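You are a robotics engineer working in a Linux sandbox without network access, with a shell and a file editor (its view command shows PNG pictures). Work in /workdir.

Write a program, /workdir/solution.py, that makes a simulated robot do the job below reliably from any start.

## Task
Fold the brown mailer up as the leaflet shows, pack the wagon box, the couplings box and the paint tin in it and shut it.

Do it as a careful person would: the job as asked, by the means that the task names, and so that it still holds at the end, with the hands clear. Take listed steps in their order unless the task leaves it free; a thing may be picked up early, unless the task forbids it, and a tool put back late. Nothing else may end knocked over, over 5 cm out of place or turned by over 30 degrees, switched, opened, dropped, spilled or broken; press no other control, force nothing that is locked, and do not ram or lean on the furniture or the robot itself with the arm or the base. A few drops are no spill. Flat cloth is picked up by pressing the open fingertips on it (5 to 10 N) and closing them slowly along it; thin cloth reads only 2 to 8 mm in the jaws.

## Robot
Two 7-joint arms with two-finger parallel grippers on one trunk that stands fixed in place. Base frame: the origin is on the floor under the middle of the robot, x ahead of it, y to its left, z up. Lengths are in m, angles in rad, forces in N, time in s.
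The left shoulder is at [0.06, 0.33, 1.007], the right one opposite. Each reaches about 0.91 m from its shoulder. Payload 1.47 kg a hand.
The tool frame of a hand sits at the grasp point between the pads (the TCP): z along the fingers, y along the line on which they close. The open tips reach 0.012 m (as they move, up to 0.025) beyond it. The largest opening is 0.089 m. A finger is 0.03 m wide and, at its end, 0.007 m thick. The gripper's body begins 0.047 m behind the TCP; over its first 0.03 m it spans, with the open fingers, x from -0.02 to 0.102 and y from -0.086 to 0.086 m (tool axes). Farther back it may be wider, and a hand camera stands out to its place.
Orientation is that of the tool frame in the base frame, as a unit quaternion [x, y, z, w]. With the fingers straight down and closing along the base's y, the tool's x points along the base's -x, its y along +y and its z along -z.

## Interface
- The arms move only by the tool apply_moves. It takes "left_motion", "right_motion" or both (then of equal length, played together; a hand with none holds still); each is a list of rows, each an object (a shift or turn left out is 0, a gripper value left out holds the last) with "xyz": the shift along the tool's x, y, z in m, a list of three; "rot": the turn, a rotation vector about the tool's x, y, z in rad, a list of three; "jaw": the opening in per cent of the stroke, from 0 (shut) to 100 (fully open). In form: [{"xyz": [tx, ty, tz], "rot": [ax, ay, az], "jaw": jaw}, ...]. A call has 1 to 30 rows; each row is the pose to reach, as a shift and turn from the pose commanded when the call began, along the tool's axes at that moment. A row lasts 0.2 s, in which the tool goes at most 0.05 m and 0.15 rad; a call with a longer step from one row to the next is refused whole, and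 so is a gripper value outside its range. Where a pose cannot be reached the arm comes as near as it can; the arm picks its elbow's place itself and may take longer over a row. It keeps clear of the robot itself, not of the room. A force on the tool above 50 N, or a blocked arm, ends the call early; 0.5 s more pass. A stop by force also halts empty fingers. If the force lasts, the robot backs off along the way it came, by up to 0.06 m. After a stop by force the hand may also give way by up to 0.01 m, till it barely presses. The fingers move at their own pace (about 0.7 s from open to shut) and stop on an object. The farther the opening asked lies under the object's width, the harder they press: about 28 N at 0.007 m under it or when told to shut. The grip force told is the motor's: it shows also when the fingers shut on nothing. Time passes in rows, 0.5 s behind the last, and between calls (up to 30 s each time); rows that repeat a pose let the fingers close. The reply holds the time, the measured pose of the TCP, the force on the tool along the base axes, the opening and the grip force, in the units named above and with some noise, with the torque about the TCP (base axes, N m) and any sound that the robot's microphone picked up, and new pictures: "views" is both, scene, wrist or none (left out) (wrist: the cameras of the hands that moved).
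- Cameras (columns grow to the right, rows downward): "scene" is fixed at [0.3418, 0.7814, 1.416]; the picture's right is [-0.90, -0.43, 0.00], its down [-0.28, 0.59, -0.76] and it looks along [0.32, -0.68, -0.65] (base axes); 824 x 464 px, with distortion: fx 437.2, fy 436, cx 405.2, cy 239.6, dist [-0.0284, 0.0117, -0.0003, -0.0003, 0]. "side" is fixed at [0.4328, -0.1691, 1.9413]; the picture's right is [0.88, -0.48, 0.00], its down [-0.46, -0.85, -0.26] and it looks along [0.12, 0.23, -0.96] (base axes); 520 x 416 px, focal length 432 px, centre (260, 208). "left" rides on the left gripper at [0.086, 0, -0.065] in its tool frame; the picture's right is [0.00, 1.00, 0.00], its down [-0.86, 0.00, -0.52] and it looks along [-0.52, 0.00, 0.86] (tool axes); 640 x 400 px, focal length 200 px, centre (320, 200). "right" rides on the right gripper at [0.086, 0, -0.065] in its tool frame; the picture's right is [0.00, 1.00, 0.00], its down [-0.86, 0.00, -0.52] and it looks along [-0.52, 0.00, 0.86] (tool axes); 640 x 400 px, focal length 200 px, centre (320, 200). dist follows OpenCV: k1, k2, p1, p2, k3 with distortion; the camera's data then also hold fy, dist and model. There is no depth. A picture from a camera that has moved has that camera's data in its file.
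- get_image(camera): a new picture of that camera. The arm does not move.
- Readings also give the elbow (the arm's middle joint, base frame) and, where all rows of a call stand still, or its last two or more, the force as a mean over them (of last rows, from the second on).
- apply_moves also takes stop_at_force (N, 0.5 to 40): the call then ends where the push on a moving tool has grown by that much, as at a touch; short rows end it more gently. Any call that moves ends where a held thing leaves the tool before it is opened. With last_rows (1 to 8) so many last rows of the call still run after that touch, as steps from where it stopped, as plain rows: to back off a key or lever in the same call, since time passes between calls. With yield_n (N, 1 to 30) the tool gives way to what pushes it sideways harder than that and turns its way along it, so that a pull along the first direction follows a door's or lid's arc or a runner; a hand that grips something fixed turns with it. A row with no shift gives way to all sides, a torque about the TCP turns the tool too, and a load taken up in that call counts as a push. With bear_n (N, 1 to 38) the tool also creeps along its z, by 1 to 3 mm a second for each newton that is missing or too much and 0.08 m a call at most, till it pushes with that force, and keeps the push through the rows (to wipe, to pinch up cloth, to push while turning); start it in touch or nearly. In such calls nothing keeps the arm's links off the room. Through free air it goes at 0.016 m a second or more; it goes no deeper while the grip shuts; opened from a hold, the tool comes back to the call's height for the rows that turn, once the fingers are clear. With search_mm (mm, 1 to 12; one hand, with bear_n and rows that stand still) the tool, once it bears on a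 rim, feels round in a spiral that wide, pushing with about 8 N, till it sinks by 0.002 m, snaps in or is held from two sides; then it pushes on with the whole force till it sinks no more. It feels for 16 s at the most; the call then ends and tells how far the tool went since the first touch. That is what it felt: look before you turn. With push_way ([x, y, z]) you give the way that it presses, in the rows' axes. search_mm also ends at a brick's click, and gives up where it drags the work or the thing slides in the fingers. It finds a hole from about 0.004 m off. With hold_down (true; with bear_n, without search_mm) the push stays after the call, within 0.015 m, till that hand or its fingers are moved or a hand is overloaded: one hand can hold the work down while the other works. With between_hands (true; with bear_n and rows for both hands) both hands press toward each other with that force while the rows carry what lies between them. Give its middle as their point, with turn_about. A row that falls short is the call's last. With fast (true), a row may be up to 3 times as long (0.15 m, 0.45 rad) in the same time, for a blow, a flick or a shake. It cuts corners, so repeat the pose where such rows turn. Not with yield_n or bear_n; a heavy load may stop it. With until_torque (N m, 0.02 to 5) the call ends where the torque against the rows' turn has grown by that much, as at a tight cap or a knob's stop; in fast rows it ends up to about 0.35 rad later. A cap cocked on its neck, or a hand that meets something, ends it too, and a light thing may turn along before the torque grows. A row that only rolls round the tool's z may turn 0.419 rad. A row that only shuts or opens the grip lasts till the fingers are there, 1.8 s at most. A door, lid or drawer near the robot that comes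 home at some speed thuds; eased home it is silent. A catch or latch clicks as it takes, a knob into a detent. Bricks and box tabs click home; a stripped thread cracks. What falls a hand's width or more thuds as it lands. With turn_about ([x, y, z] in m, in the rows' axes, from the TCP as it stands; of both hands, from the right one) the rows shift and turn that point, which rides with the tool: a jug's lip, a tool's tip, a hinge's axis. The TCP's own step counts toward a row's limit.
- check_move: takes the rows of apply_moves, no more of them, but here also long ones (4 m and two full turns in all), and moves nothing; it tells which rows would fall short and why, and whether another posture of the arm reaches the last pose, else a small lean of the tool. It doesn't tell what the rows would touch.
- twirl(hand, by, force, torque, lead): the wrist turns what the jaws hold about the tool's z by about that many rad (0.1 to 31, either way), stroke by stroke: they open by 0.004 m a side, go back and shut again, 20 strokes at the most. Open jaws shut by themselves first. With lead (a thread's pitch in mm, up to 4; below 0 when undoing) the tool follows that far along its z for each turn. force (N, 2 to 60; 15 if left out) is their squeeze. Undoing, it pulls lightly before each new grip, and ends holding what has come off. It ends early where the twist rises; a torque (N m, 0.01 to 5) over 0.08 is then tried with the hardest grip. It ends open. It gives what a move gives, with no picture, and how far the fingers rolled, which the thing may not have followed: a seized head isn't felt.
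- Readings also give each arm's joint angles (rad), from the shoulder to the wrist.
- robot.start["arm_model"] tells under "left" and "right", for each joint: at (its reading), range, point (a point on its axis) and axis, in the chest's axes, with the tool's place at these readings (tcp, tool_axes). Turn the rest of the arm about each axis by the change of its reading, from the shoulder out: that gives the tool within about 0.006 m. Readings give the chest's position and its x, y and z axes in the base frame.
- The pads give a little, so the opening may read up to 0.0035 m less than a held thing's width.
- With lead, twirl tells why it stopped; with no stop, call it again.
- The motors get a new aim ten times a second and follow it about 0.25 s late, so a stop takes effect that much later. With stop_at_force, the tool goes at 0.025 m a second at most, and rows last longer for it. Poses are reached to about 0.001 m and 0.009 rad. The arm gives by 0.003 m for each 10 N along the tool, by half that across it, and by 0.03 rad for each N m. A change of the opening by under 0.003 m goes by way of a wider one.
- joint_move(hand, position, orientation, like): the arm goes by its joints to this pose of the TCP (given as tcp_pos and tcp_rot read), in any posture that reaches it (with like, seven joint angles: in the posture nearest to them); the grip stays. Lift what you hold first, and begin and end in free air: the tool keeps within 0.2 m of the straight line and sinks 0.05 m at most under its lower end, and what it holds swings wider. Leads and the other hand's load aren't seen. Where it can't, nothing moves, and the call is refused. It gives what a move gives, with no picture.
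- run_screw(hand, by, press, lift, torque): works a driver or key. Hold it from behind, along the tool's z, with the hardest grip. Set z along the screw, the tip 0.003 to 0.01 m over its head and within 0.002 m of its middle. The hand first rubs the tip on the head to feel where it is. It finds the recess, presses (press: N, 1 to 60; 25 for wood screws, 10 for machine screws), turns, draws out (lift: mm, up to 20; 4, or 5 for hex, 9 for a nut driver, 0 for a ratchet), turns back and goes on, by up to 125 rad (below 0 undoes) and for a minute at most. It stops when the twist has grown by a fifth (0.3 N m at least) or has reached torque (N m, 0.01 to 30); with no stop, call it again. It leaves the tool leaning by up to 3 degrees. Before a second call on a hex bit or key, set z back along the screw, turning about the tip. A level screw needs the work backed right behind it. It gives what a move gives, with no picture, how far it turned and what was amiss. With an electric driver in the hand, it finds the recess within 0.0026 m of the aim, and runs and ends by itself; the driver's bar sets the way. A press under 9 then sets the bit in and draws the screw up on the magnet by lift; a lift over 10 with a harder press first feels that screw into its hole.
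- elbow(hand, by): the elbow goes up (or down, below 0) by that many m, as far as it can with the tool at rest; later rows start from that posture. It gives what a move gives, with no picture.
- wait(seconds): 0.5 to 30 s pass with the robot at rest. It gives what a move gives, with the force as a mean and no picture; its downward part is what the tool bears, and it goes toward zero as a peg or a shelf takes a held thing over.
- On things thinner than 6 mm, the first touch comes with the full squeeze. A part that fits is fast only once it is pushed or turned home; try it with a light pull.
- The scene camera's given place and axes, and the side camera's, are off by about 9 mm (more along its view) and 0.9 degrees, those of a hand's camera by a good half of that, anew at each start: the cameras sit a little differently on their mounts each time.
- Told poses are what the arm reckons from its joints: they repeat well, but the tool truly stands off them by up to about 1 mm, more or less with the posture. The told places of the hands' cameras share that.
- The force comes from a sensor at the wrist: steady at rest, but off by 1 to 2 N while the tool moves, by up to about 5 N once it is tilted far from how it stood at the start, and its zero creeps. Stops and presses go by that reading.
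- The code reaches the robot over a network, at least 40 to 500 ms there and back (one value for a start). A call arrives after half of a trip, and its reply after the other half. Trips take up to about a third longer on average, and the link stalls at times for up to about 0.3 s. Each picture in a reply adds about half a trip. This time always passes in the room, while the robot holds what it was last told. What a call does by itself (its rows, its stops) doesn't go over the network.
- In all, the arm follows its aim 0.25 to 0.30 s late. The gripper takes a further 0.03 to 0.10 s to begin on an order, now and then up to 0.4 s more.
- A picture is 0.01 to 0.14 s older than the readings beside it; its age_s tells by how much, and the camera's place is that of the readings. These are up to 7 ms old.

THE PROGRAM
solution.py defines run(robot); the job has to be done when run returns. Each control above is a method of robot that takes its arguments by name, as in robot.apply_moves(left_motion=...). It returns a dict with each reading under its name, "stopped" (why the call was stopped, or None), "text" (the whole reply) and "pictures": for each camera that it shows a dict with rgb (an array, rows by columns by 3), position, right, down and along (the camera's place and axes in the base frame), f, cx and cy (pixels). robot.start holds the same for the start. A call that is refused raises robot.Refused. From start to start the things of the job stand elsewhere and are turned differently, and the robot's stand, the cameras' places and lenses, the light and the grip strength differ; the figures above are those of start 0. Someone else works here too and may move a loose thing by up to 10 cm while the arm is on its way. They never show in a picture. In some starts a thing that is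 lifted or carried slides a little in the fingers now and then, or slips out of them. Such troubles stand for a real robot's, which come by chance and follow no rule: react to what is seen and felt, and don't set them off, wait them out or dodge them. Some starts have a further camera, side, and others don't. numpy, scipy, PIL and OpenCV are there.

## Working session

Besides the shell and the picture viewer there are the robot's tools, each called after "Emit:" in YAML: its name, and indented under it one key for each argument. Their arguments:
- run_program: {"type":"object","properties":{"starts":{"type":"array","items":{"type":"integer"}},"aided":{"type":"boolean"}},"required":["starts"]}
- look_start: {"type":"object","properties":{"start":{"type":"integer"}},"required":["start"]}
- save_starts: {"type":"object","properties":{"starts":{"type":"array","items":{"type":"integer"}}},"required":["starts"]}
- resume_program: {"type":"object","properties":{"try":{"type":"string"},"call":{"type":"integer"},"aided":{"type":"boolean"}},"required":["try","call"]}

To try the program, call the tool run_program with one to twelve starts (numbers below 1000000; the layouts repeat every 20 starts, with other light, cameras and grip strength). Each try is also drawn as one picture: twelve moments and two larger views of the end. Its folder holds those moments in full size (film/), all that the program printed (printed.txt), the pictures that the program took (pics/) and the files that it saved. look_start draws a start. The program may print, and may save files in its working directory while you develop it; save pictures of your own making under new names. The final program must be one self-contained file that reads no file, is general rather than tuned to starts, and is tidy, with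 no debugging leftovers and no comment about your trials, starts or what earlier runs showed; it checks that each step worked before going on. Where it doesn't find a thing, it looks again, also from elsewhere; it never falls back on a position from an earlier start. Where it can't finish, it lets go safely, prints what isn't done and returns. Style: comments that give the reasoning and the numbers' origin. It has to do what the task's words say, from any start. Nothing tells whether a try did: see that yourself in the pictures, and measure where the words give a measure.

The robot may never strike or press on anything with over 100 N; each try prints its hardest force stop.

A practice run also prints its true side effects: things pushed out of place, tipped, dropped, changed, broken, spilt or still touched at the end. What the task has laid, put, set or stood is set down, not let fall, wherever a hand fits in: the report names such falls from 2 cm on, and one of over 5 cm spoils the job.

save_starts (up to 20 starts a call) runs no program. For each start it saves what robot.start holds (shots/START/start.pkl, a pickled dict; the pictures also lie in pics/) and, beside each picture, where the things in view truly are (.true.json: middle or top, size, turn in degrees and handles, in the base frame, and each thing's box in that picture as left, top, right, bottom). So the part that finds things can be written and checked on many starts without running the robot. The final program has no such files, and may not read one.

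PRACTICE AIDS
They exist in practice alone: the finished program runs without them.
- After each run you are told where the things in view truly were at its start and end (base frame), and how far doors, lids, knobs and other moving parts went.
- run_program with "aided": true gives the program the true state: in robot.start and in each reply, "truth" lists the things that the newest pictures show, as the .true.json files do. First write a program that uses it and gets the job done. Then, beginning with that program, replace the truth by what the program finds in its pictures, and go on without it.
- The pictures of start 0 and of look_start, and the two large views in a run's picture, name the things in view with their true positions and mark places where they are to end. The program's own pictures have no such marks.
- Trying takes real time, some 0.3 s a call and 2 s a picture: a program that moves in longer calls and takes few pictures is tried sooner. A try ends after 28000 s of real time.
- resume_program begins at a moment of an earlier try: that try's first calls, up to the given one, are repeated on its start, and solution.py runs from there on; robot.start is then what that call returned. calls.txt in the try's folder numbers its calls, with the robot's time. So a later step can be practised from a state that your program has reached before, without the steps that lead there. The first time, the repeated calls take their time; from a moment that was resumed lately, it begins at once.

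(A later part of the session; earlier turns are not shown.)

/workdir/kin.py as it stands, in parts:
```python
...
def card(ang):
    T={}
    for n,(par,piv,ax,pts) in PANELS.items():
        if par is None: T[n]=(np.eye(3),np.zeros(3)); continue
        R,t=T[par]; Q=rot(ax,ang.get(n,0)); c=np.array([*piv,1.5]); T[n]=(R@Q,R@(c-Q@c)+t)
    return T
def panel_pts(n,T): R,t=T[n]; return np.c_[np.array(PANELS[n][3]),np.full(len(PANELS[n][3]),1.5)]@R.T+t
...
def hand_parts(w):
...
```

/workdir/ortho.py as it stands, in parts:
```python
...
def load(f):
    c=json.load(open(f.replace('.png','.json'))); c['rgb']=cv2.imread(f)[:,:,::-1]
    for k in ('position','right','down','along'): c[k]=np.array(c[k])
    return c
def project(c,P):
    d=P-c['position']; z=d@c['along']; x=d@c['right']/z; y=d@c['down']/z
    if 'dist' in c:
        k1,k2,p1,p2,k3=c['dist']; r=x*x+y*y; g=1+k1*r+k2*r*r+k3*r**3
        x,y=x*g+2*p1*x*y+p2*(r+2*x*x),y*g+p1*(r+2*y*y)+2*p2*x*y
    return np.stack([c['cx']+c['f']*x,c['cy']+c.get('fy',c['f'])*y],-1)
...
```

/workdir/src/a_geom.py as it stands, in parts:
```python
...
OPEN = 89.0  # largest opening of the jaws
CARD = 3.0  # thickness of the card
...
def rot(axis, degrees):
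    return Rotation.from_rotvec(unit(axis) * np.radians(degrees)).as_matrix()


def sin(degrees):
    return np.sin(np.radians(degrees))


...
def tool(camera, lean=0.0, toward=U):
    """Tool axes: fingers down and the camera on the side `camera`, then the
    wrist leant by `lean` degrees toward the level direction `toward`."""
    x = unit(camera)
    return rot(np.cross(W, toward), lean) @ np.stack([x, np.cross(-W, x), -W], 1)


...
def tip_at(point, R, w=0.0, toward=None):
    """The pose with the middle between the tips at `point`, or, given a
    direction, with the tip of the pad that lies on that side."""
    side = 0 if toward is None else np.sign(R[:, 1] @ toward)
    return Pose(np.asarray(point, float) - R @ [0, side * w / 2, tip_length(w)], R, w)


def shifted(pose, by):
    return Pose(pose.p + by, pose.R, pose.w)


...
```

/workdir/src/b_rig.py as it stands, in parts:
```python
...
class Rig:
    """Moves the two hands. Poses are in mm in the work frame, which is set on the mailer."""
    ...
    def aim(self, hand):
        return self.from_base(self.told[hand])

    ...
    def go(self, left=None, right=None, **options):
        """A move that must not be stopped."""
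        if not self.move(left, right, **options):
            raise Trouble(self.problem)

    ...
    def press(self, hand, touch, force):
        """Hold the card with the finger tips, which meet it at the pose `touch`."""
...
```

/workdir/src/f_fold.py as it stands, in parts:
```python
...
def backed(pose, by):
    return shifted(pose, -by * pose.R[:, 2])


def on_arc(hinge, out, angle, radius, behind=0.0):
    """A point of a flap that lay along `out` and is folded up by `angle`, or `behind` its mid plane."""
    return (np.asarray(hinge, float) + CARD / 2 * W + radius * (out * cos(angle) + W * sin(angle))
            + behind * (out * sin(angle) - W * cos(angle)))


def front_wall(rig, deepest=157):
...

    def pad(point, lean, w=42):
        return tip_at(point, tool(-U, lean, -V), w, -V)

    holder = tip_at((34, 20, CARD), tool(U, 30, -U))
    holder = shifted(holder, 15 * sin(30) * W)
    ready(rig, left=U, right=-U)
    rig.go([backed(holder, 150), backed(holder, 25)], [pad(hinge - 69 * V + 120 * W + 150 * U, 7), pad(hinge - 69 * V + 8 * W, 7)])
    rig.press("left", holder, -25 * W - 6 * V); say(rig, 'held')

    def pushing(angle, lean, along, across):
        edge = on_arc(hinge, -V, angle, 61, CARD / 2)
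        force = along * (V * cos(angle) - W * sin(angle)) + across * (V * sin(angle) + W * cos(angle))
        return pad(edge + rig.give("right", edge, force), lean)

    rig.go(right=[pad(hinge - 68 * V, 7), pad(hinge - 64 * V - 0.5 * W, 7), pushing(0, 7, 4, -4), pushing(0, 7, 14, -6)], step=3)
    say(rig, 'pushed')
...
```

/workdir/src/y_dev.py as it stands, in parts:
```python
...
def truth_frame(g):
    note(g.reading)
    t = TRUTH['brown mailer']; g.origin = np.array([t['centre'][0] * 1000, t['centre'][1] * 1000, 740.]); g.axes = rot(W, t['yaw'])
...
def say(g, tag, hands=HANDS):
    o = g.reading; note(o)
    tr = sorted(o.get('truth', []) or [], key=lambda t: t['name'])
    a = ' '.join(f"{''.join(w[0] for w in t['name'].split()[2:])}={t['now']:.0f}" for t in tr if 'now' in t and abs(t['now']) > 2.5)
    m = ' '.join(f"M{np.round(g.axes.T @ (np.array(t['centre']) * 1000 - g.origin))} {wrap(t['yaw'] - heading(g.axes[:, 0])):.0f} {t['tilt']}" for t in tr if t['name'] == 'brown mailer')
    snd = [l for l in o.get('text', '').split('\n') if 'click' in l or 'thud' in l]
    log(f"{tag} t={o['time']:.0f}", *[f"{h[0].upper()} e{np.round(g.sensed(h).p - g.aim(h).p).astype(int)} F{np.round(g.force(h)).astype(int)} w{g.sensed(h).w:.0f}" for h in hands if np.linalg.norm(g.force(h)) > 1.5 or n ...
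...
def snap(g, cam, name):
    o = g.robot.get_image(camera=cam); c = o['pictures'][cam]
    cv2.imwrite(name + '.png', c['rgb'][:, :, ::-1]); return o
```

Emit:
run_program:
  starts: [7,2]
  aided: true

```text
start 7: the program ran to its end; ended at 111 s after 46 calls; force stops 1, the hardest at 50 N; side effects: mailer is still touched; picture: runs/040_start7/film.png
truly, at the start (base frame, m): brown mailer middle [0.361, 0.179, 0.741], turned -74.0 degrees; wagon box middle [0.565, -0.185, 0.761], turned 157.0 degrees; brown mailer inside top [0.365, 0.18, 0.743], turned -74.0 degrees; couplings box middle [0.592, -0.109, 0.756], turned 146.0 degrees; paint tin middle [0.643, -0.051, 0.761], turned 153.0 degrees; brown mailer back wall middle [0.445, 0.203, 0.741], turned to -0.0 degrees (shut 90.0, open 0.0); brown mailer left back ear middle [0.412, 0.313, 0.741], turned to 0.0 degrees (shut 90.0, open 0.0); brown mailer lid middle [0.527, 0.226, 0.741], turned to -0.0 degrees (shut 90.0, open 0.0); brown mailer left outer wall middle [0.327, 0.298, 0.741], turned to -0.0 degrees (shut 90.0, open 0.0); brown mailer right back ear middle [0.475, 0.092, 0.741], turned to 0.0 degrees (shut 90.0, open 0.0); brown mailer right inner wall middle [0.413, -0.005, 0.741], turned to 0.0 degrees (shut 90.0, open 0.0); brown mailer front wall middle [0.278, 0.155, 0.741], turned to 0.0 degrees (shut 90.0, open 0.0); brown mailer left lid wing middle [0.499, 0.327, 0.741], turned to 0.0 degrees (shut 90.0, open 0.0); brown mailer right outer wall middle [0.395, 0.059, 0.741], turned to -0.0 degrees (shut 90.0, open 0.0); goods board middle [0.599, -0.118, 0.743], turned 153.0 degrees; brown mailer left wall top middle [0.318, 0.331, 0.741], turned to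 0.0 degrees (shut 90.0, open 0.0)
truly, at the end (base frame, m): brown mailer middle [0.439, 0.225, 0.741], turned -90.0 degrees; wagon box middle [0.565, -0.185, 0.761], turned 157.0 degrees; brown mailer inside top [0.443, 0.225, 0.743], turned -90.0 degrees; couplings box middle [0.592, -0.109, 0.756], turned 146.0 degrees; paint tin middle [0.643, -0.051, 0.761], turned 153.0 degrees; brown mailer right front ear middle [0.366, 0.112, 0.768], turned to -22.5 degrees (shut 90.0, open 0.0); brown mailer front wall middle [0.375, 0.225, 0.771], turned to 77.0 degrees (shut 90.0, open 0.0); brown mailer left outer wall middle [0.439, 0.349, 0.742], turned to 0.2 degrees (shut 90.0, open 0.0); brown mailer back wall middle [0.507, 0.224, 0.77], turned to 66.7 degrees (shut 90.0, open 0.0); brown mailer left front ear middle [0.369, 0.339, 0.768], turned to -17.6 degrees (shut 90.0, open 0.0); brown mailer left back ear middle [0.507, 0.339, 0.768], turned to -0.0 degrees (shut 90.0, open 0.0); brown mailer left wall top middle [0.439, 0.382, 0.742], turned to -0.0 degrees (shut 90.0, open 0.0); brown mailer right wall top middle [0.438, 0.067, 0.742], turned to 0.9 degrees (shut 90.0, open 0.0); brown mailer right inner wall middle [0.438, 0.033, 0.742], turned to -0.0 degrees (shut 90.0, open 0.0); brown mailer right outer wall middle [0.438, 0.101, 0.742], turned to 0.0 degrees (shut 90.0, open 0.0); brown mailer lid middle [0.531, 0.224, 0.851], turned to 10.8 degrees (shut 90.0, open 0.0)
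truly, parts that move: brown mailer back wall turns from 90 (shut) to 0 (open) degrees: -0 at the start, -0 to 132.5 on the way, 66.7 at the end; brown mailer left back ear turns from 90 (shut) to 0 (open) degrees: 0 at the start, 0 to 0 on the way, -0 at the end; brown mailer lid turns from 90 (shut) to 0 (open) degrees: -0 at the start, -0 to 26.4 on the way, 10.8 at the end; brown mailer left outer wall turns from 90 (shut) to 0 (open) degrees: -0 at the start, -0 to 0.7 on the way, 0.2 at the end; brown mailer right back ear turns from 90 (shut) to 0 (open) degrees: 0 at the start, 0 to 146.6 on the way, 146.6 at the end; brown mailer right inner wall turns from 90 (shut) to 0 (open) degrees: 0 at the start, 0 to 0 on the way, -0 at the end; brown mailer front wall turns from 90 (shut) to 0 (open) degrees: 0 at the start, 0 to 152.6 on the way, 77 at the end; brown mailer left lid wing turns from 90 (shut) to 0 (open) degrees: 0 at the start, 0 to 0 on the way, -0 at the end

start 2: the program ran to its end; ended at 162 s after 72 calls; force stops 0; side effects: none; picture: runs/040_start2/film.png
truly, at the start (base frame, m): brown mailer middle [0.345, 0.181, 0.741], turned -78.0 degrees; wagon box middle [0.347, -0.136, 0.761], turned 90.0 degrees; brown mailer inside top [0.349, 0.181, 0.743], turned -78.0 degrees; couplings box middle [0.427, -0.131, 0.756], turned 79.0 degrees; paint tin middle [0.501, -0.156, 0.761], turned 86.0 degrees; goods board middle [0.422, -0.141, 0.743], turned 86.0 degrees; brown mailer back wall middle [0.431, 0.199, 0.741], turned to -0.0 degrees (shut 90.0, open 0.0); brown mailer lid middle [0.514, 0.216, 0.741], turned to -0.0 degrees (shut 90.0, open 0.0); brown mailer left back ear middle [0.406, 0.311, 0.741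], turned to 0.0 degrees (shut 90.0, open 0.0); brown mailer right inner wall middle [0.385, -0.006, 0.741], turned to 0.0 degrees (shut 90.0, open 0.0); brown mailer right back ear middle [0.453, 0.086, 0.741], turned to 0.0 degrees (shut 90.0, open 0.0); brown mailer left outer wall middle [0.32, 0.302, 0.741], turned to -0.0 degrees (shut 90.0, open 0.0); brown mailer left lid wing middle [0.493, 0.318, 0.741], turned to 0.0 degrees (shut 90.0, open 0.0); brown mailer right outer wall middle [0.371, 0.059, 0.741], turned to -0.0 degrees (shut 90.0, open 0.0); brown mailer right lid wing middle [0.536, 0.114, 0.741], turned to 0.0 degrees (shut 90.0, open 0.0); brown mailer front wall middle [0.26, 0.163, 0.741], turned to 0.0 degrees (shut 90.0, open 0.0)
truly, at the end (base frame, m): brown mailer middle [0.442, 0.221, 0.741], turned -87.0 degrees; wagon box middle [0.347, -0.136, 0.761], turned 90.0 degrees; brown mailer inside top [0.446, 0.221, 0.743], turned -87.0 degrees; couplings box middle [0.427, -0.131, 0.756], turned 79.0 degrees; paint tin middle [0.501, -0.156, 0.761], turned 86.0 degrees; brown mailer left inner wall middle [0.433, 0.4, 0.785], turned to 3.2 degrees (shut 90.0, open 0.0); brown mailer left lid wing middle [0.533, 0.331, 0.851], turned to -0.0 degrees (shut 90.0, open 0.0); brown mailer right lid wing middle [0.54, 0.122, 0.852], turned to 9.2 degrees (shut 90.0, open 0.0); brown mailer left wall top middle [0.434, 0.375, 0.763], turned to 18.8 degrees (shut 90.0, open 0.0); brown mailer right inner wall middle [0.453, 0.03, 0.742], turned to -0.0 degrees (shut 90.0, open 0.0); goods board middle [0.422, -0.141, 0.743], turned 86.0 degrees; brown mailer left front ear middle [0.399, 0.311, 0.776], turned to 83.8 degrees (shut 90.0, open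 0.0); brown mailer left outer wall middle [0.436, 0.343, 0.751], turned to 18.6 degrees (shut 90.0, open 0.0); brown mailer right wall top middle [0.451, 0.063, 0.742], turned to 0.9 degrees (shut 90.0, open 0.0); brown mailer left back ear middle [0.484, 0.318, 0.778], turned to 78.1 degrees (shut 90.0, open 0.0); brown mailer right front ear middle [0.408, 0.129, 0.776], turned to 89.9 degrees (shut 90.0, open 0.0)
truly, parts that move: brown mailer back wall turns from 90 (shut) to 0 (open) degrees: -0 at the start, -0 to 132 on the way, 65 at the end; brown mailer lid turns from 90 (shut) to 0 (open) degrees: -0 at the start, -0 to 28 on the way, 10.7 at the end; brown mailer left back ear turns from 90 (shut) to 0 (open) degrees: 0 at the start, 0 to 144.9 on the way, 78.1 at the end; brown mailer right inner wall turns from 90 (shut) to 0 (open) degrees: 0 at the start, 0 to 0 on the way, -0 at the end; brown mailer right back ear turns from 90 (shut) to 0 (open) degrees: 0 at the start, 0 to 137.2 on the way, 73.6 at the end; brown mailer left outer wall turns from 90 (shut) to 0 (open) degrees: -0 at the start, -0 to 46.8 on the way, 18.6 at the end; brown mailer left lid wing turns from 90 (shut) to 0 (open) degrees: 0 at the start, 0 to 0 on the way, -0 at the end; brown mailer right outer wall turns from 90 (shut) to 0 (open) degrees: -0 at the start, -0.1 to 0.3 on the way, 0 at the end
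```

```bash
cd /workdir && ./lg 040 | grep -v HEARD | sed -n '/^over.*fw/,/front done/p;/^ear /p;/^==/p;/TROUBLE/p;/RESUME/p' | cut -c1-200; ./lg 040 7 | tail -4 | cut -c1-400
```

```text
over t=61 L e[-1 11 13] F[-1 5 27] w0 R e[0 0 2] F[1 -2 3] w14 | bw=68 fw=134 l=12 M[0 1 1] 0 0
deep t=64 L e[-1 11 13] F[-1 6 26] w0 R e[-1 -6 3] F[4 -10 8] w16 | bw=68 fw=146 lfe=-25 l=12 rfe=-25 M[0 1 1] 0 0
deep t=66 L e[-1 11 13] F[-1 6 26] w0 R e[-2 -5 3] F[3 -9 8] w16 | bw=68 fw=151 lfe=-43 l=12 rfe=-43 M[0 1 1] 0 0
front t=74 | lfe=-18 rfe=-18 M[0 0 1] 0 0
== front done
== front done
ear t=93 L e[-2 5 9] F[-3 0 17] w0 | bw=69 fw=79 lfe=-18 rbe=137 rfe=-18 rlw=9 M[-3 4 1] 2 0
ear t=104 L e[-3 6 9] F[-4 1 17] w0 | bw=67 fw=74 lfe=-18 rbe=74 rfe=163 M[-4 5 1] 3 0
== right ears
ear t=130 R e[-3 3 13] F[-1 0 17] w0 | bw=65 fw=74 lbe=145 lfe=-18 rbe=74 rfe=90 M[0 0 1] 0 0
ear t=140 L e[-2 -2 1] F[0 0 0] w0 R e[-3 3 13] F[0 0 17] w0 | bw=65 fw=77 lbe=78 lfe=155 rbe=74 rfe=90 M[0 0 1] 0 0
== left ears t=144 R e[-3 3 13] F[0 0 16] w0 | bw=65 fw=77 lbe=78 lfe=84 l=11 rbe=74 rfe=90 rlw=9 M[0 0 1] 0 0
== curled t=162 | lbe=78 lfe=84 liw=3 low=19 lwt=19 rfe=90 rlw=9 M[0 0 1] 0 0
over t=70 L e[-1 11 13] F[1 6 24] w0 R e[0 -1 1] F[2 -5 4] w14 | bw=70 fw=135 l=11 M[0 1 1] 0 0
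deep t=72 L e[-1 11 13] F[1 6 23] w0 R e[-1 -7 3] F[4 -12 7] w15 | bw=70 fw=147 lfe=-28 l=11 rfe=-28 M[0 1 1] 0 0
deep t=75 L e[-1 11 13] F[0 6 23] w0 R e[-2 -6 3] F[2 -10 6] w15 | bw=70 fw=153 lfe=-50 l=11 rfe=-50 M[0 1 1] 0 0
front t=84 | lfe=-22 rfe=-22 M[0 -1 1] 0 0
== front done
== front done
ear t=106 L e[-1 5 9] F[-1 1 18] w0 | bw=67 fw=78 lfe=-22 rbe=147 rfe=-22 M[0 0 1] 0 0
TROUBLE stopped in row 6 (right hand): the force on the tool passed its limit at 50 N (the readings are from after the stop)
off t=108 L e[-1 5 9] F[-1 1 18] w0 | bw=67 fw=78 lfe=-22 l=11 M[0 0 1] 0 0
HEARD ['stops so far: 1, the hardest at 50 N'] ['stopped', 'text', 'time', "left joints allow a turn about the tool's z of", "right joints allow a turn about the tool's z of", 'stops so far', 'stopped in row 6 (right hand)', 'truth', 'pictures']
TROUBLE stopped in row 6 (right hand): the force on the tool passed its limit at 50 N (the readings are from after the stop)
15:10:01
```

```bash
cd /workdir && sed -n 28,38p runs/040_start7/calls.txt; cat > exp.py <<'E'
@guarded
def run(g):
    g=rig=Rig(g); g.reading['truth']=snap(g,'scene','b')['truth']; truth_frame(g)
    hinge = np.array([52, -56.5, 0])
    def pad(point, lean, w=14): return tip_at(point, tool(-U, lean, -V), w, -V)
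    holder = shifted(tip_at((34, 20, CARD), tool(U, 30, -U)), 15 * sin(30) * W)
    rig.go([backed(holder, 150), backed(holder, 25)], [pad((200,-110,110),38),pad((52,-110,80),38),pad(on_arc(hinge,-V,55,50,1.5),38)])
    rig.press("left", holder, -20 * W); say(rig,'start',[])
    rig.pressing.add('right')
    def cycle(top,dwell=0):
        way=[pad(on_arc(hinge,-V,a,48,1.5),38) for a in (75,90,105,120,135)]
        rig.go(right=way,step=12)
        if top>135: rig.go(right=[pad(on_arc(hinge,-V,top,48,1.5),45)]*6,step=5)
        for _ in range(dwell): rig.go(right=[rig.aim('right')]*25)
        say(rig,'top %d'%top,['right'])
        rig.go(right=[pad(on_arc(hinge,-V,a,50,1.5),38) for a in (135,120,105,90,75,60,55)],step=12); say(rig,'  rest',[])
    cycle(135); cycle(135); cycle(135); cycle(135,4); cycle(160); cycle(160); cycle(160,4); cycle(170); cycle(170)
E
./mk
```

```text
28 64.4 s apply_moves
29 66.9 s apply_moves
30 69.7 s apply_moves
31 72.4 s apply_moves
32 74.7 s apply_moves
33 77.7 s apply_moves
34 80.3 s apply_moves
35 83.5 s apply_moves
36 83.9 s get_image
37 89.2 s joint_move
38 91.4 s joint_move
built
15:10:49
```

Emit:
resume_program:
  try: "040_start7"
  call: 35
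  aided: true

```text
start 7: the program ran to its end; ended at 146 s after 19 calls; force stops 1, the hardest at 50 N; side effects: mailer is still touched; mailer front is still touched; picture: runs/041_start7/film.png
truly, at the start (base frame, m): brown mailer middle [0.361, 0.179, 0.741], turned -74.0 degrees; wagon box middle [0.565, -0.185, 0.761], turned 157.0 degrees; brown mailer inside top [0.365, 0.18, 0.743], turned -74.0 degrees; couplings box middle [0.592, -0.109, 0.756], turned 146.0 degrees; paint tin middle [0.643, -0.051, 0.761], turned 153.0 degrees; brown mailer back wall middle [0.445, 0.203, 0.741], turned to -0.0 degrees (shut 90.0, open 0.0); brown mailer left back ear middle [0.412, 0.313, 0.741], turned to 0.0 degrees (shut 90.0, open 0.0); brown mailer lid middle [0.527, 0.226, 0.741], turned to -0.0 degrees (shut 90.0, open 0.0); brown mailer left outer wall middle [0.327, 0.298, 0.741], turned to -0.0 degrees (shut 90.0, open 0.0); brown mailer right back ear middle [0.475, 0.092, 0.741], turned to 0.0 degrees (shut 90.0, open 0.0); brown mailer right inner wall middle [0.413, -0.005, 0.741], turned to 0.0 degrees (shut 90.0, open 0.0); brown mailer front wall middle [0.278, 0.155, 0.741], turned to 0.0 degrees (shut 90.0, open 0.0); brown mailer left lid wing middle [0.499, 0.327, 0.741], turned to 0.0 degrees (shut 90.0, open 0.0); brown mailer right outer wall middle [0.395, 0.059, 0.741], turned to -0.0 degrees (shut 90.0, open 0.0); goods board middle [0.599, -0.118, 0.743], turned 153.0 degrees; brown mailer left wall top middle [0.318, 0.331, 0.741], turned to 0.0 degrees (shut 90.0, open 0.0)
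truly, at the end (base frame, m): brown mailer middle [0.444, 0.221, 0.741], turned -89.0 degrees; wagon box middle [0.565, -0.185, 0.761], turned 157.0 degrees; brown mailer inside top [0.448, 0.222, 0.743], turned -89.0 degrees; couplings box middle [0.592, -0.109, 0.756], turned 146.0 degrees; paint tin middle [0.643, -0.051, 0.761], turned 153.0 degrees; brown mailer front wall middle [0.411, 0.221, 0.76], turned to 142.3 degrees (shut 90.0, open 0.0); brown mailer back wall middle [0.512, 0.223, 0.77], turned to 68.2 degrees (shut 90.0, open 0.0); brown mailer right front ear middle [0.407, 0.107, 0.767], turned to -22.0 degrees (shut 90.0, open 0.0); brown mailer right outer wall middle [0.447, 0.098, 0.742], turned to 0.5 degrees (shut 90.0, open 0.0); brown mailer right back ear middle [0.514, 0.108, 0.769], turned to 0.3 degrees (shut 90.0, open 0.0); brown mailer lid middle [0.533, 0.224, 0.852], turned to 10.9 degrees (shut 90.0, open 0.0); brown mailer right wall top middle [0.448, 0.064, 0.742], turned to 0.8 degrees (shut 90.0, open 0.0); brown mailer right lid wing middle [0.536, 0.119, 0.853], turned to 0.0 degrees (shut 90.0, open 0.0); brown mailer left front ear middle [0.402, 0.334, 0.767], turned to -22.0 degrees (shut 90.0, open 0.0); brown mailer left back ear middle [0.508, 0.338, 0.769], turned to -0.0 degrees (shut 90.0, open 0.0); brown mailer left outer wall middle [0.441, 0.345, 0.742], turned to 0.0 degrees (shut 90.0, open 0.0)
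truly, parts that move: brown mailer back wall turns from 90 (shut) to 0 (open) degrees: -0 at the start, -0 to 132.5 on the way, 68.2 at the end; brown mailer left back ear turns from 90 (shut) to 0 (open) degrees: 0 at the start, 0 to 0 on the way, -0 at the end; brown mailer lid turns from 90 (shut) to 0 (open) degrees: -0 at the start, -0 to 26.4 on the way, 10.9 at the end; brown mailer left outer wall turns from 90 (shut) to 0 (open) degrees: -0 at the start, -0 to 0.7 on the way, 0 at the end; brown mailer right back ear turns from 90 (shut) to 0 (open) degrees: 0 at the start, 0 to 0.8 on the way, 0.3 at the end; brown mailer right inner wall turns from 90 (shut) to 0 (open) degrees: 0 at the start, 0 to 0 on the way, -0 at the end; brown mailer front wall turns from 90 (shut) to 0 (open) degrees: 0 at the start, 0 to 152.6 on the way, 142.3 at the end; brown mailer left lid wing turns from 90 (shut) to 0 (open) degrees: 0 at the start, 0 to 0 on the way, -0 at the end
```

```bash
cd /workdir && sed -i "s/grep -v -E '^(left_/grep -v -E '^(HEARD ..stops so|left_/" lg; ./lg | cut -c1-200
```

```text
runs/041_start7
start t=92 | bw=69 fw=78 lfe=-22 l=11 rfe=-22 M[0 1 1] 0 0
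top 135 t=95 R e[0 0 1] F[-1 -1 2] w14 | bw=69 fw=135 lfe=-22 l=11 rfe=-22 M[0 1 1] 0 0
 rest t=98 | bw=69 fw=70 lfe=-22 l=11 rfe=-22 M[0 0 2] 0 1
top 135 t=101 R e[0 0 1] F[-1 -2 1] w14 | bw=69 fw=135 lfe=-22 l=11 rfe=-22 M[0 0 1] 0 0
 rest t=104 | bw=69 fw=71 lfe=-22 l=11 rfe=-22 M[0 0 2] 0 1
top 135 t=107 R e[0 0 1] F[0 -2 2] w14 | bw=69 fw=134 lfe=-21 l=11 rfe=-21 M[0 0 1] 0 0
 rest t=110 | bw=69 fw=71 lfe=-21 l=11 rfe=-21 M[0 0 2] 0 0
top 135 t=137 R e[0 0 1] F[0 -1 2] w14 | bw=69 fw=135 lfe=-21 l=11 rfe=-21 M[0 0 1] 0 0
 rest t=140 | bw=69 fw=70 lfe=-21 l=11 rfe=-21 M[0 0 2] 0 1
TROUBLE stopped in row 6 (left hand): the force on the tool passed its limit at 50 N (the readings are from after the stop)
15:15:23
```

```bash
cd /workdir && ls runs/039_start7 runs/039_start7/pics | head -40; ./lg 039 | cut -c1-200; cat ortho.py | head -40; sed -n 140,170p kin.py
```

```text
runs/039_start7:
calls.txt
film
film.png
log.txt
pics
printed.txt
s0.png
s1.png
s2.png
s3.png
s4.png
s5.png
s6.png
solution.py

runs/039_start7/pics:
083_right.json
083_right.png
085_right.json
085_right.png
088_right.json
088_right.png
090_right.json
090_right.png
092_right.json
092_right.png
094_right.json
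094_right.png
096_right.json
096_right.png
runs/039_start7
(78, 66) t=162 | bw=65 fw=70 lbe=80 lfe=85 l=10 rbe=79 rfe=81 M[0 0 1] 0 0
66.23485591035234 [0.3 -0.2 0.1] [0.06, -0.03, 0.0]
(78, 62) t=164 L e[0 1 2] F[0 0 4] w78 | bw=64 fw=71 lbe=80 lfe=85 l=10 rbe=79 rfe=81 M[0 0 1] 0 0
64.03305535496189 [-0.2 -0.4 3.8] [-0.01, -0.04, 0.0]
(78, 58) t=166 L e[0 2 4] F[0 0 6] w79 | bw=68 fw=75 lbe=80 lfe=85 l=10 rbe=79 rfe=81 M[0 0 1] 0 0
62.098358891610886 [0 0.1 6.4] [-0.02, 0.0, 0.02]
(78, 54) t=168 L e[-1 3 4] F[0 0 7] w79 | bw=74 fw=82 lbe=80 lfe=85 l=8 rbe=79 rfe=81 M[0 0 1] 0 0
57.7650788153835 [-0.1 0.2 6.6] [0.01, -0.06, 0.0]
(78, 48) t=170 L e[0 4 6] F[0 1 9] w80 | bw=76 fw=87 lbe=80 lfe=85 rbe=79 rfe=81 M[0 0 2] 0 0
54.13465605540846 [0 0.9 9] [0.0, -0.21, 0.02]
(60, 46) t=172 L e[-1 3 4] F[-1 1 8] w58 | bw=79 fw=92 lbe=81 lfe=84 l=3 rbe=79 rfe=81 M[0 1 1] 0 0
49.46354040413037 [-1.1 0.8 7.5] [-0.03, -0.05, -0.01]
TROUBLE stopped in row 2 (left hand): the held thing left the tool
15:16:07
import numpy as np, cv2, json, glob
def load(f):
    c=json.load(open(f.replace('.png','.json'))); c['rgb']=cv2.imread(f)[:,:,::-1]
    for k in ('position','right','down','along'): c[k]=np.array(c[k])
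    return c
def project(c,P):
    d=P-c['position']; z=d@c['along']; x=d@c['right']/z; y=d@c['down']/z
    if 'dist' in c:
        k1,k2,p1,p2,k3=c['dist']; r=x*x+y*y; g=1+k1*r+k2*r*r+k3*r**3
        x,y=x*g+2*p1*x*y+p2*(r+2*x*x),y*g+p1*(r+2*y*y)+2*p2*x*y
    return np.stack([c['cx']+c['f']*x,c['cy']+c.get('fy',c['f'])*y],-1)
if __name__=='__main__':
    fs=sorted(glob.glob('runs/003_start12/pics/*_left.png'))[1:7]
    c0=np.array([0.374,0.158,0.743]); yaw=-15.2
    f=np.array([np.cos(np.radians(yaw)),np.sin(np.radians(yaw)),0]); l=np.array([-f[1],f[0],0])
    S=3
    U,V=np.meshgrid(np.arange(-240*S,240*S)/S/1000,np.arange(300*S,-130*S,-1)/S/1000)
    P=c0+V[...,None]*f-U[...,None]*l
    out=np.zeros(U.shape+(3,),np.uint8); best=np.full(U.shape,9.)
    for fn in fs:
        c=load(fn); uv=project(c,P).astype(np.float32)-0.5
        im=cv2.remap(c['rgb'],uv[...,0],uv[...,1],cv2.INTER_CUBIC)
        d=np.linalg.norm(P-c['position'],axis=-1)
        ok=(uv[...,0]>1)&(uv[...,0]<638)&(uv[...,1]>1)&(uv[...,1]<232)&(d<best)&((P-c['position'])@c['along']>0)
        out[ok]=im[ok]; best[ok]=d[ok]
    for k in range(-240,241,20):
        cv2.line(out,((k+240)*S,0),((k+240)*S,12),(0,0,255),1); cv2.putText(out,str(k),((k+240)*S-12,26),0,0.4,(0,0,255))
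    for k in range(-120,301,20):
        cv2.line(out,(0,(300-k)*S),(12,(300-k)*S),(0,0,255),1); cv2.putText(out,str(k),(14,(300-k)*S+4),0,0.4,(0,0,255))
    cv2.imwrite('pics/ortho.png',out[:,:,::-1])
                    X=v@pose[1].T+pose[0]; items.append((X.mean(0)@d,cv2.convexHull(pr(X))[:,0],col))
            for _,p,col in items: cv2.polylines(im,[p],True,col,1,cv2.LINE_AA,4)
            cv2.putText(im,str(tag),(3,14),0,0.5,(0,0,0)); tiles.append(im)
        rows.append(np.hstack(tiles))
    cv2.imwrite(name,np.vstack(rows))
def tipat(p,R,w=0,side=0):
    return np.asarray(p,float)-R@[0,side*w/2,tip_len(w)],R,w
if __name__=='__main__':
    for h in ARM:
        a=ARM[h]; print(a.fk(a.q0)[0],solve(h,a.p,a.R),a.q0)
    d=pickle.load(open('/workdir/shots/0/start.pkl','rb'))
    for h in ARM: print(ARM[h].fk(d[h+'_joint angles'])[0],d[h+'_tcp_pos'])
```

```bash
cd /workdir && cat > ov.py <<'E'
# overlay of the card model on a picture: ov(picture file, (x,y,yaw), angles, hand poses)
import numpy as np, cv2, kin
from ortho import load, project
def ov(f,place,ang,hands=(),crop=None,S=4,names=None):
    c=load(f); im=cv2.resize(c['rgb'][:,:,::-1],None,fx=S,fy=S,interpolation=cv2.INTER_CUBIC)
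    A=kin.rot(kin.W,place[2]); o=np.array([place[0],place[1],740.]); T=kin.card(ang)
    pr=lambda X:np.int32(project(c,(X@A.T+o)/1000)*S)
    for n in names or kin.PANELS: cv2.polylines(im,[pr(kin.panel_pts(n,T))],True,(0,255,0),1,cv2.LINE_AA)
    for p,R,w in hands:
        for k,v in kin.hand_parts(w).items():
            if k[0]=='f': cv2.polylines(im,[cv2.convexHull(pr(v@R.T+p))],True,(255,0,255),1,cv2.LINE_AA)
    if crop: im=im[crop[1]*S:crop[3]*S,crop[0]*S:crop[2]*S]
    return im
E
python3 - <<'E'
from ov import *
exec(open('src/a_geom.py').read())
out=[]
for f,bw,fw,w,z,v in (('085',65,70,78,66.2,0),('096',79,92,58,49.5,3)):
    im=ov('runs/039_start7/pics/%s_right.png'%f,(438,221,-90),dict(bw=bw,fw=fw,lbe=80,lfe=85),[tip_at((-96,v,z),tool(-U),w)],(230,30,410,200),4,['lbe','lfe','base'])
    out.append(im[::-1,::-1])
cv2.imwrite('pics/t.png',np.hstack(out))
E
```

```text
(no output)
```

View /workdir/pics/t.png

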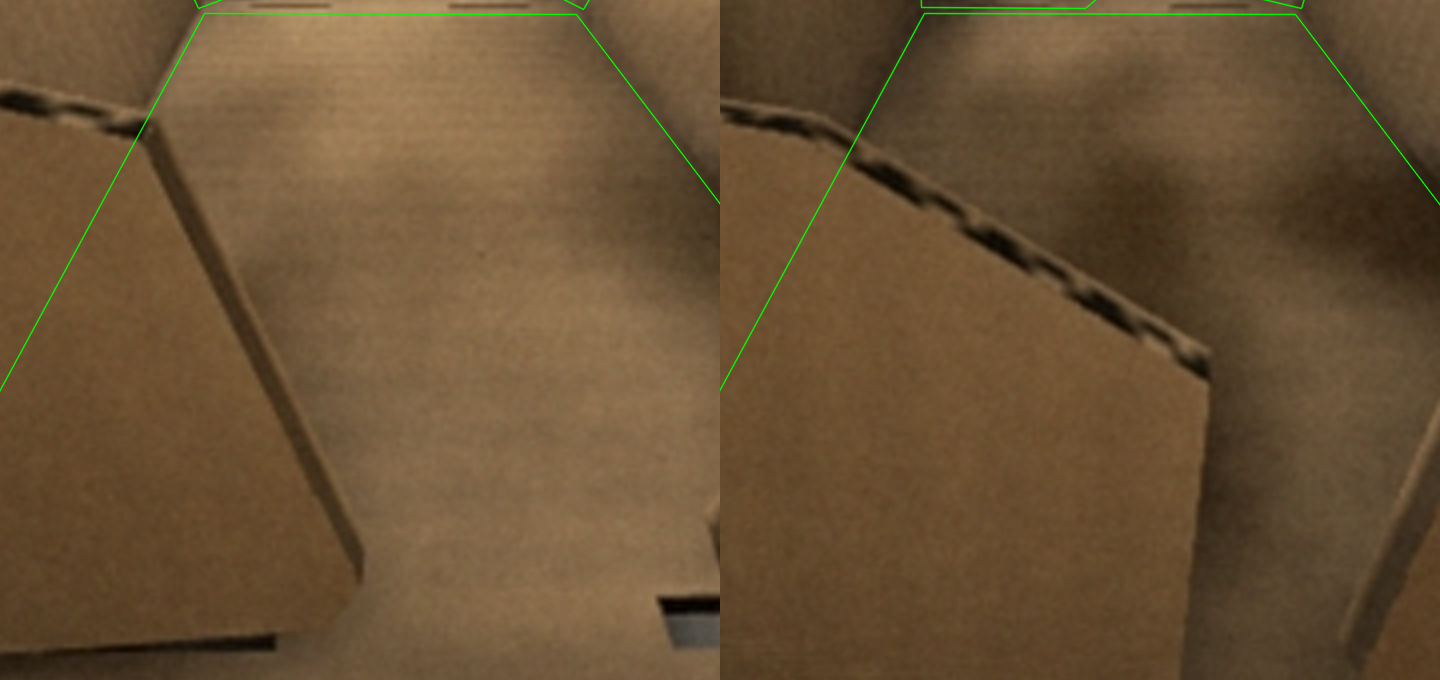

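```bash
cd /workdir && python3 - <<'E'
from ov import *
exec(open('src/a_geom.py').read())
out=[]
for f,bw,fw,w,z,v in (('085',65,70,78,66.2,0),('096',79,92,58,49.5,3)):
    im=ov('runs/039_start7/pics/%s_right.png'%f,(438,221,-90),dict(bw=bw,fw=fw,lbe=80,lfe=85),[tip_at((-96,v,z),tool(-U),w)],(245,190,395,310),5,['lbe','lfe'])
    out.append(im[::-1,::-1])
cv2.imwrite('pics/t.png',np.hstack(out))
E
```

```text
(no output)
```

View /workdir/pics/t.png

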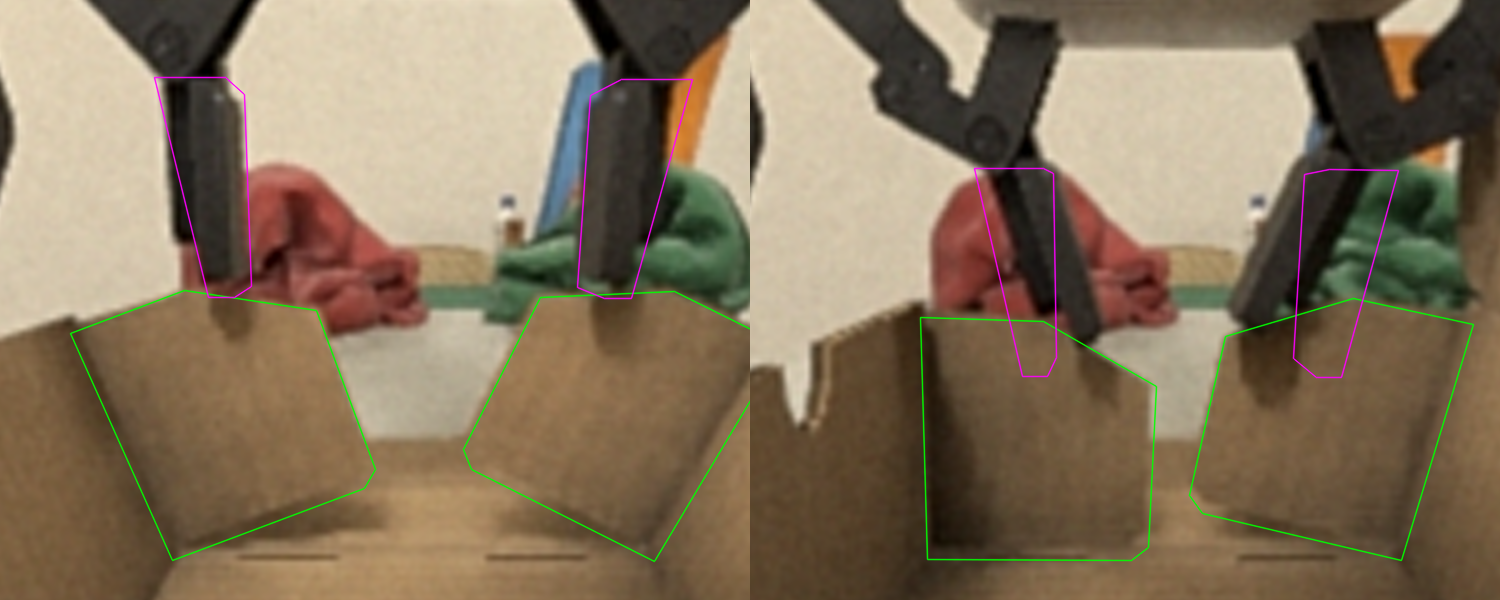

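```bash
cd /workdir
python3 - <<'E'
s=open('exp.py').read()
s=s.replace("-20 * W); say","-25 * W - 6 * V); say")
s=s.replace("cycle(135); cycle(135); cycle(135); cycle(135,4); cycle(160); cycle(160); cycle(160,4); cycle(170); cycle(170)","cycle(160); cycle(160,3); cycle(170); cycle(170,2); cycle(178,1)")
s=s.replace("rig.go(right=[pad(on_arc(hinge,-V,top,48,1.5),45)]*6,step=5)","rig.go(right=[pad(on_arc(hinge,-V,top,48,1.5)-(top-150)*0.3*V,45)]*6,step=5)")
open('exp.py','w').write(s)
E
./mk
```

```text
built
15:17:40
```

Emit:
resume_program:
  try: "040_start7"
  call: 35
  aided: true

```text
start 7: the program ran to its end; ended at 175 s after 26 calls; force stops 0; side effects: mailer is still touched; mailer front is still touched; picture: runs/042_start7/film.png
truly, at the start (base frame, m): brown mailer middle [0.361, 0.179, 0.741], turned -74.0 degrees; wagon box middle [0.565, -0.185, 0.761], turned 157.0 degrees; brown mailer inside top [0.365, 0.18, 0.743], turned -74.0 degrees; couplings box middle [0.592, -0.109, 0.756], turned 146.0 degrees; paint tin middle [0.643, -0.051, 0.761], turned 153.0 degrees; brown mailer back wall middle [0.445, 0.203, 0.741], turned to -0.0 degrees (shut 90.0, open 0.0); brown mailer left back ear middle [0.412, 0.313, 0.741], turned to 0.0 degrees (shut 90.0, open 0.0); brown mailer lid middle [0.527, 0.226, 0.741], turned to -0.0 degrees (shut 90.0, open 0.0); brown mailer left outer wall middle [0.327, 0.298, 0.741], turned to -0.0 degrees (shut 90.0, open 0.0); brown mailer right back ear middle [0.475, 0.092, 0.741], turned to 0.0 degrees (shut 90.0, open 0.0); brown mailer right inner wall middle [0.413, -0.005, 0.741], turned to 0.0 degrees (shut 90.0, open 0.0); brown mailer front wall middle [0.278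, 0.155, 0.741], turned to 0.0 degrees (shut 90.0, open 0.0); brown mailer left lid wing middle [0.499, 0.327, 0.741], turned to 0.0 degrees (shut 90.0, open 0.0); brown mailer right outer wall middle [0.395, 0.059, 0.741], turned to -0.0 degrees (shut 90.0, open 0.0); goods board middle [0.599, -0.118, 0.743], turned 153.0 degrees; brown mailer left wall top middle [0.318, 0.331, 0.741], turned to 0.0 degrees (shut 90.0, open 0.0)
truly, at the end (base frame, m): brown mailer middle [0.434, 0.222, 0.742], turned -90.0 degrees; wagon box middle [0.565, -0.185, 0.761], turned 157.0 degrees; brown mailer inside top [0.438, 0.222, 0.743], turned -90.0 degrees; couplings box middle [0.592, -0.109, 0.756], turned 146.0 degrees; paint tin middle [0.643, -0.051, 0.761], turned 153.0 degrees; brown mailer back wall middle [0.502, 0.222, 0.77], turned to 69.1 degrees (shut 90.0, open 0.0); brown mailer front wall middle [0.372, 0.222, 0.772], turned to 78.6 degrees (shut 90.0, open 0.0); brown mailer right front ear middle [0.356, 0.113, 0.768], turned to -42.2 degrees (shut 90.0, open 0.0); brown mailer right back ear middle [0.501, 0.107, 0.769], turned to 0.3 degrees (shut 90.0, open 0.0); brown mailer right outer wall middle [0.434, 0.098, 0.742], turned to 0.1 degrees (shut 90.0, open 0.0); brown mailer lid middle [0.523, 0.222, 0.852], turned to 11.1 degrees (shut 90.0, open 0.0); brown mailer right lid wing middle [0.523, 0.117, 0.853], turned to 0.0 degrees (shut 90.0, open 0.0); brown mailer right wall top middle [0.434, 0.064, 0.742], turned to 0.9 degrees (shut 90.0, open 0.0); brown mailer left back ear middle [0.501, 0.337, 0.769], turned to -0.0 degrees (shut 90.0, open 0.0); brown mailer left outer wall middle [0.434, 0.346, 0.742], turned to 0.0 degrees (shut 90.0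, open 0.0); brown mailer left front ear middle [0.356, 0.33, 0.768], turned to -42.6 degrees (shut 90.0, open 0.0)
truly, parts that move: brown mailer back wall turns from 90 (shut) to 0 (open) degrees: -0 at the start, -0 to 69.4 on the way, 69.1 at the end; brown mailer left back ear turns from 90 (shut) to 0 (open) degrees: 0 at the start, 0 to 0 on the way, -0 at the end; brown mailer lid turns from 90 (shut) to 0 (open) degrees: -0 at the start, -0 to 11.2 on the way, 11.1 at the end; brown mailer left outer wall turns from 90 (shut) to 0 (open) degrees: -0 at the start, -0 to -0 on the way, 0 at the end; brown mailer right back ear turns from 90 (shut) to 0 (open) degrees: 0 at the start, 0 to 0.3 on the way, 0.3 at the end; brown mailer right inner wall turns from 90 (shut) to 0 (open) degrees: 0 at the start, 0 to 0 on the way, -0 at the end; brown mailer front wall turns from 90 (shut) to 0 (open) degrees: 0 at the start, 0 to 160 on the way, 78.6 at the end; brown mailer left lid wing turns from 90 (shut) to 0 (open) degrees: 0 at the start, 0 to 0 on the way, -0 at the end
```

```bash
cd /workdir && ./lg | cut -c1-200
```

```text
runs/042_start7
start t=92 | bw=69 fw=78 lfe=-22 l=11 rfe=-22 M[0 0 1] 0 0
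top 160 t=97 R e[-1 -5 3] F[3 -7 6] w15 | bw=69 fw=150 lfe=-41 l=11 rfe=-41 M[0 0 1] 0 0
 rest t=101 | bw=69 fw=72 lfe=-19 l=11 rfe=-19 M[0 -2 2] 0 0
top 160 t=124 R e[-1 -4 3] F[2 -8 5] w15 | bw=69 fw=151 lfe=-44 l=11 rfe=-44 M[0 -2 1] 0 0
 rest t=128 | bw=69 fw=73 lfe=-22 l=11 rfe=-22 M[0 -2 2] 0 0
top 170 t=134 R e[-2 -2 6] F[1 -5 7] w14 | bw=69 fw=156 lfe=-62 l=11 rfe=-62 M[0 -2 1] 0 0
 rest t=138 | bw=69 fw=75 lfe=-30 l=11 rfe=-29 M[0 -3 2] 0 1
top 170 t=156 R e[-1 -2 4] F[1 -5 6] w15 | bw=69 fw=158 lfe=-68 l=11 rfe=-68 M[-1 -3 1] 0 0
 rest t=159 | bw=69 fw=78 lfe=-38 l=11 rfe=-38 M[-1 -3 2] 0 0
top 178 t=172 R e[-2 -1 8] F[4 -6 12] w14 | bw=69 fw=160 lfe=-75 l=11 rfe=-75 M[-1 -3 1] 0 0
 rest t=175 | bw=69 fw=79 lfe=-43 l=11 rfe=-42 M[-1 -3 2] 0 1
15:21:45
```

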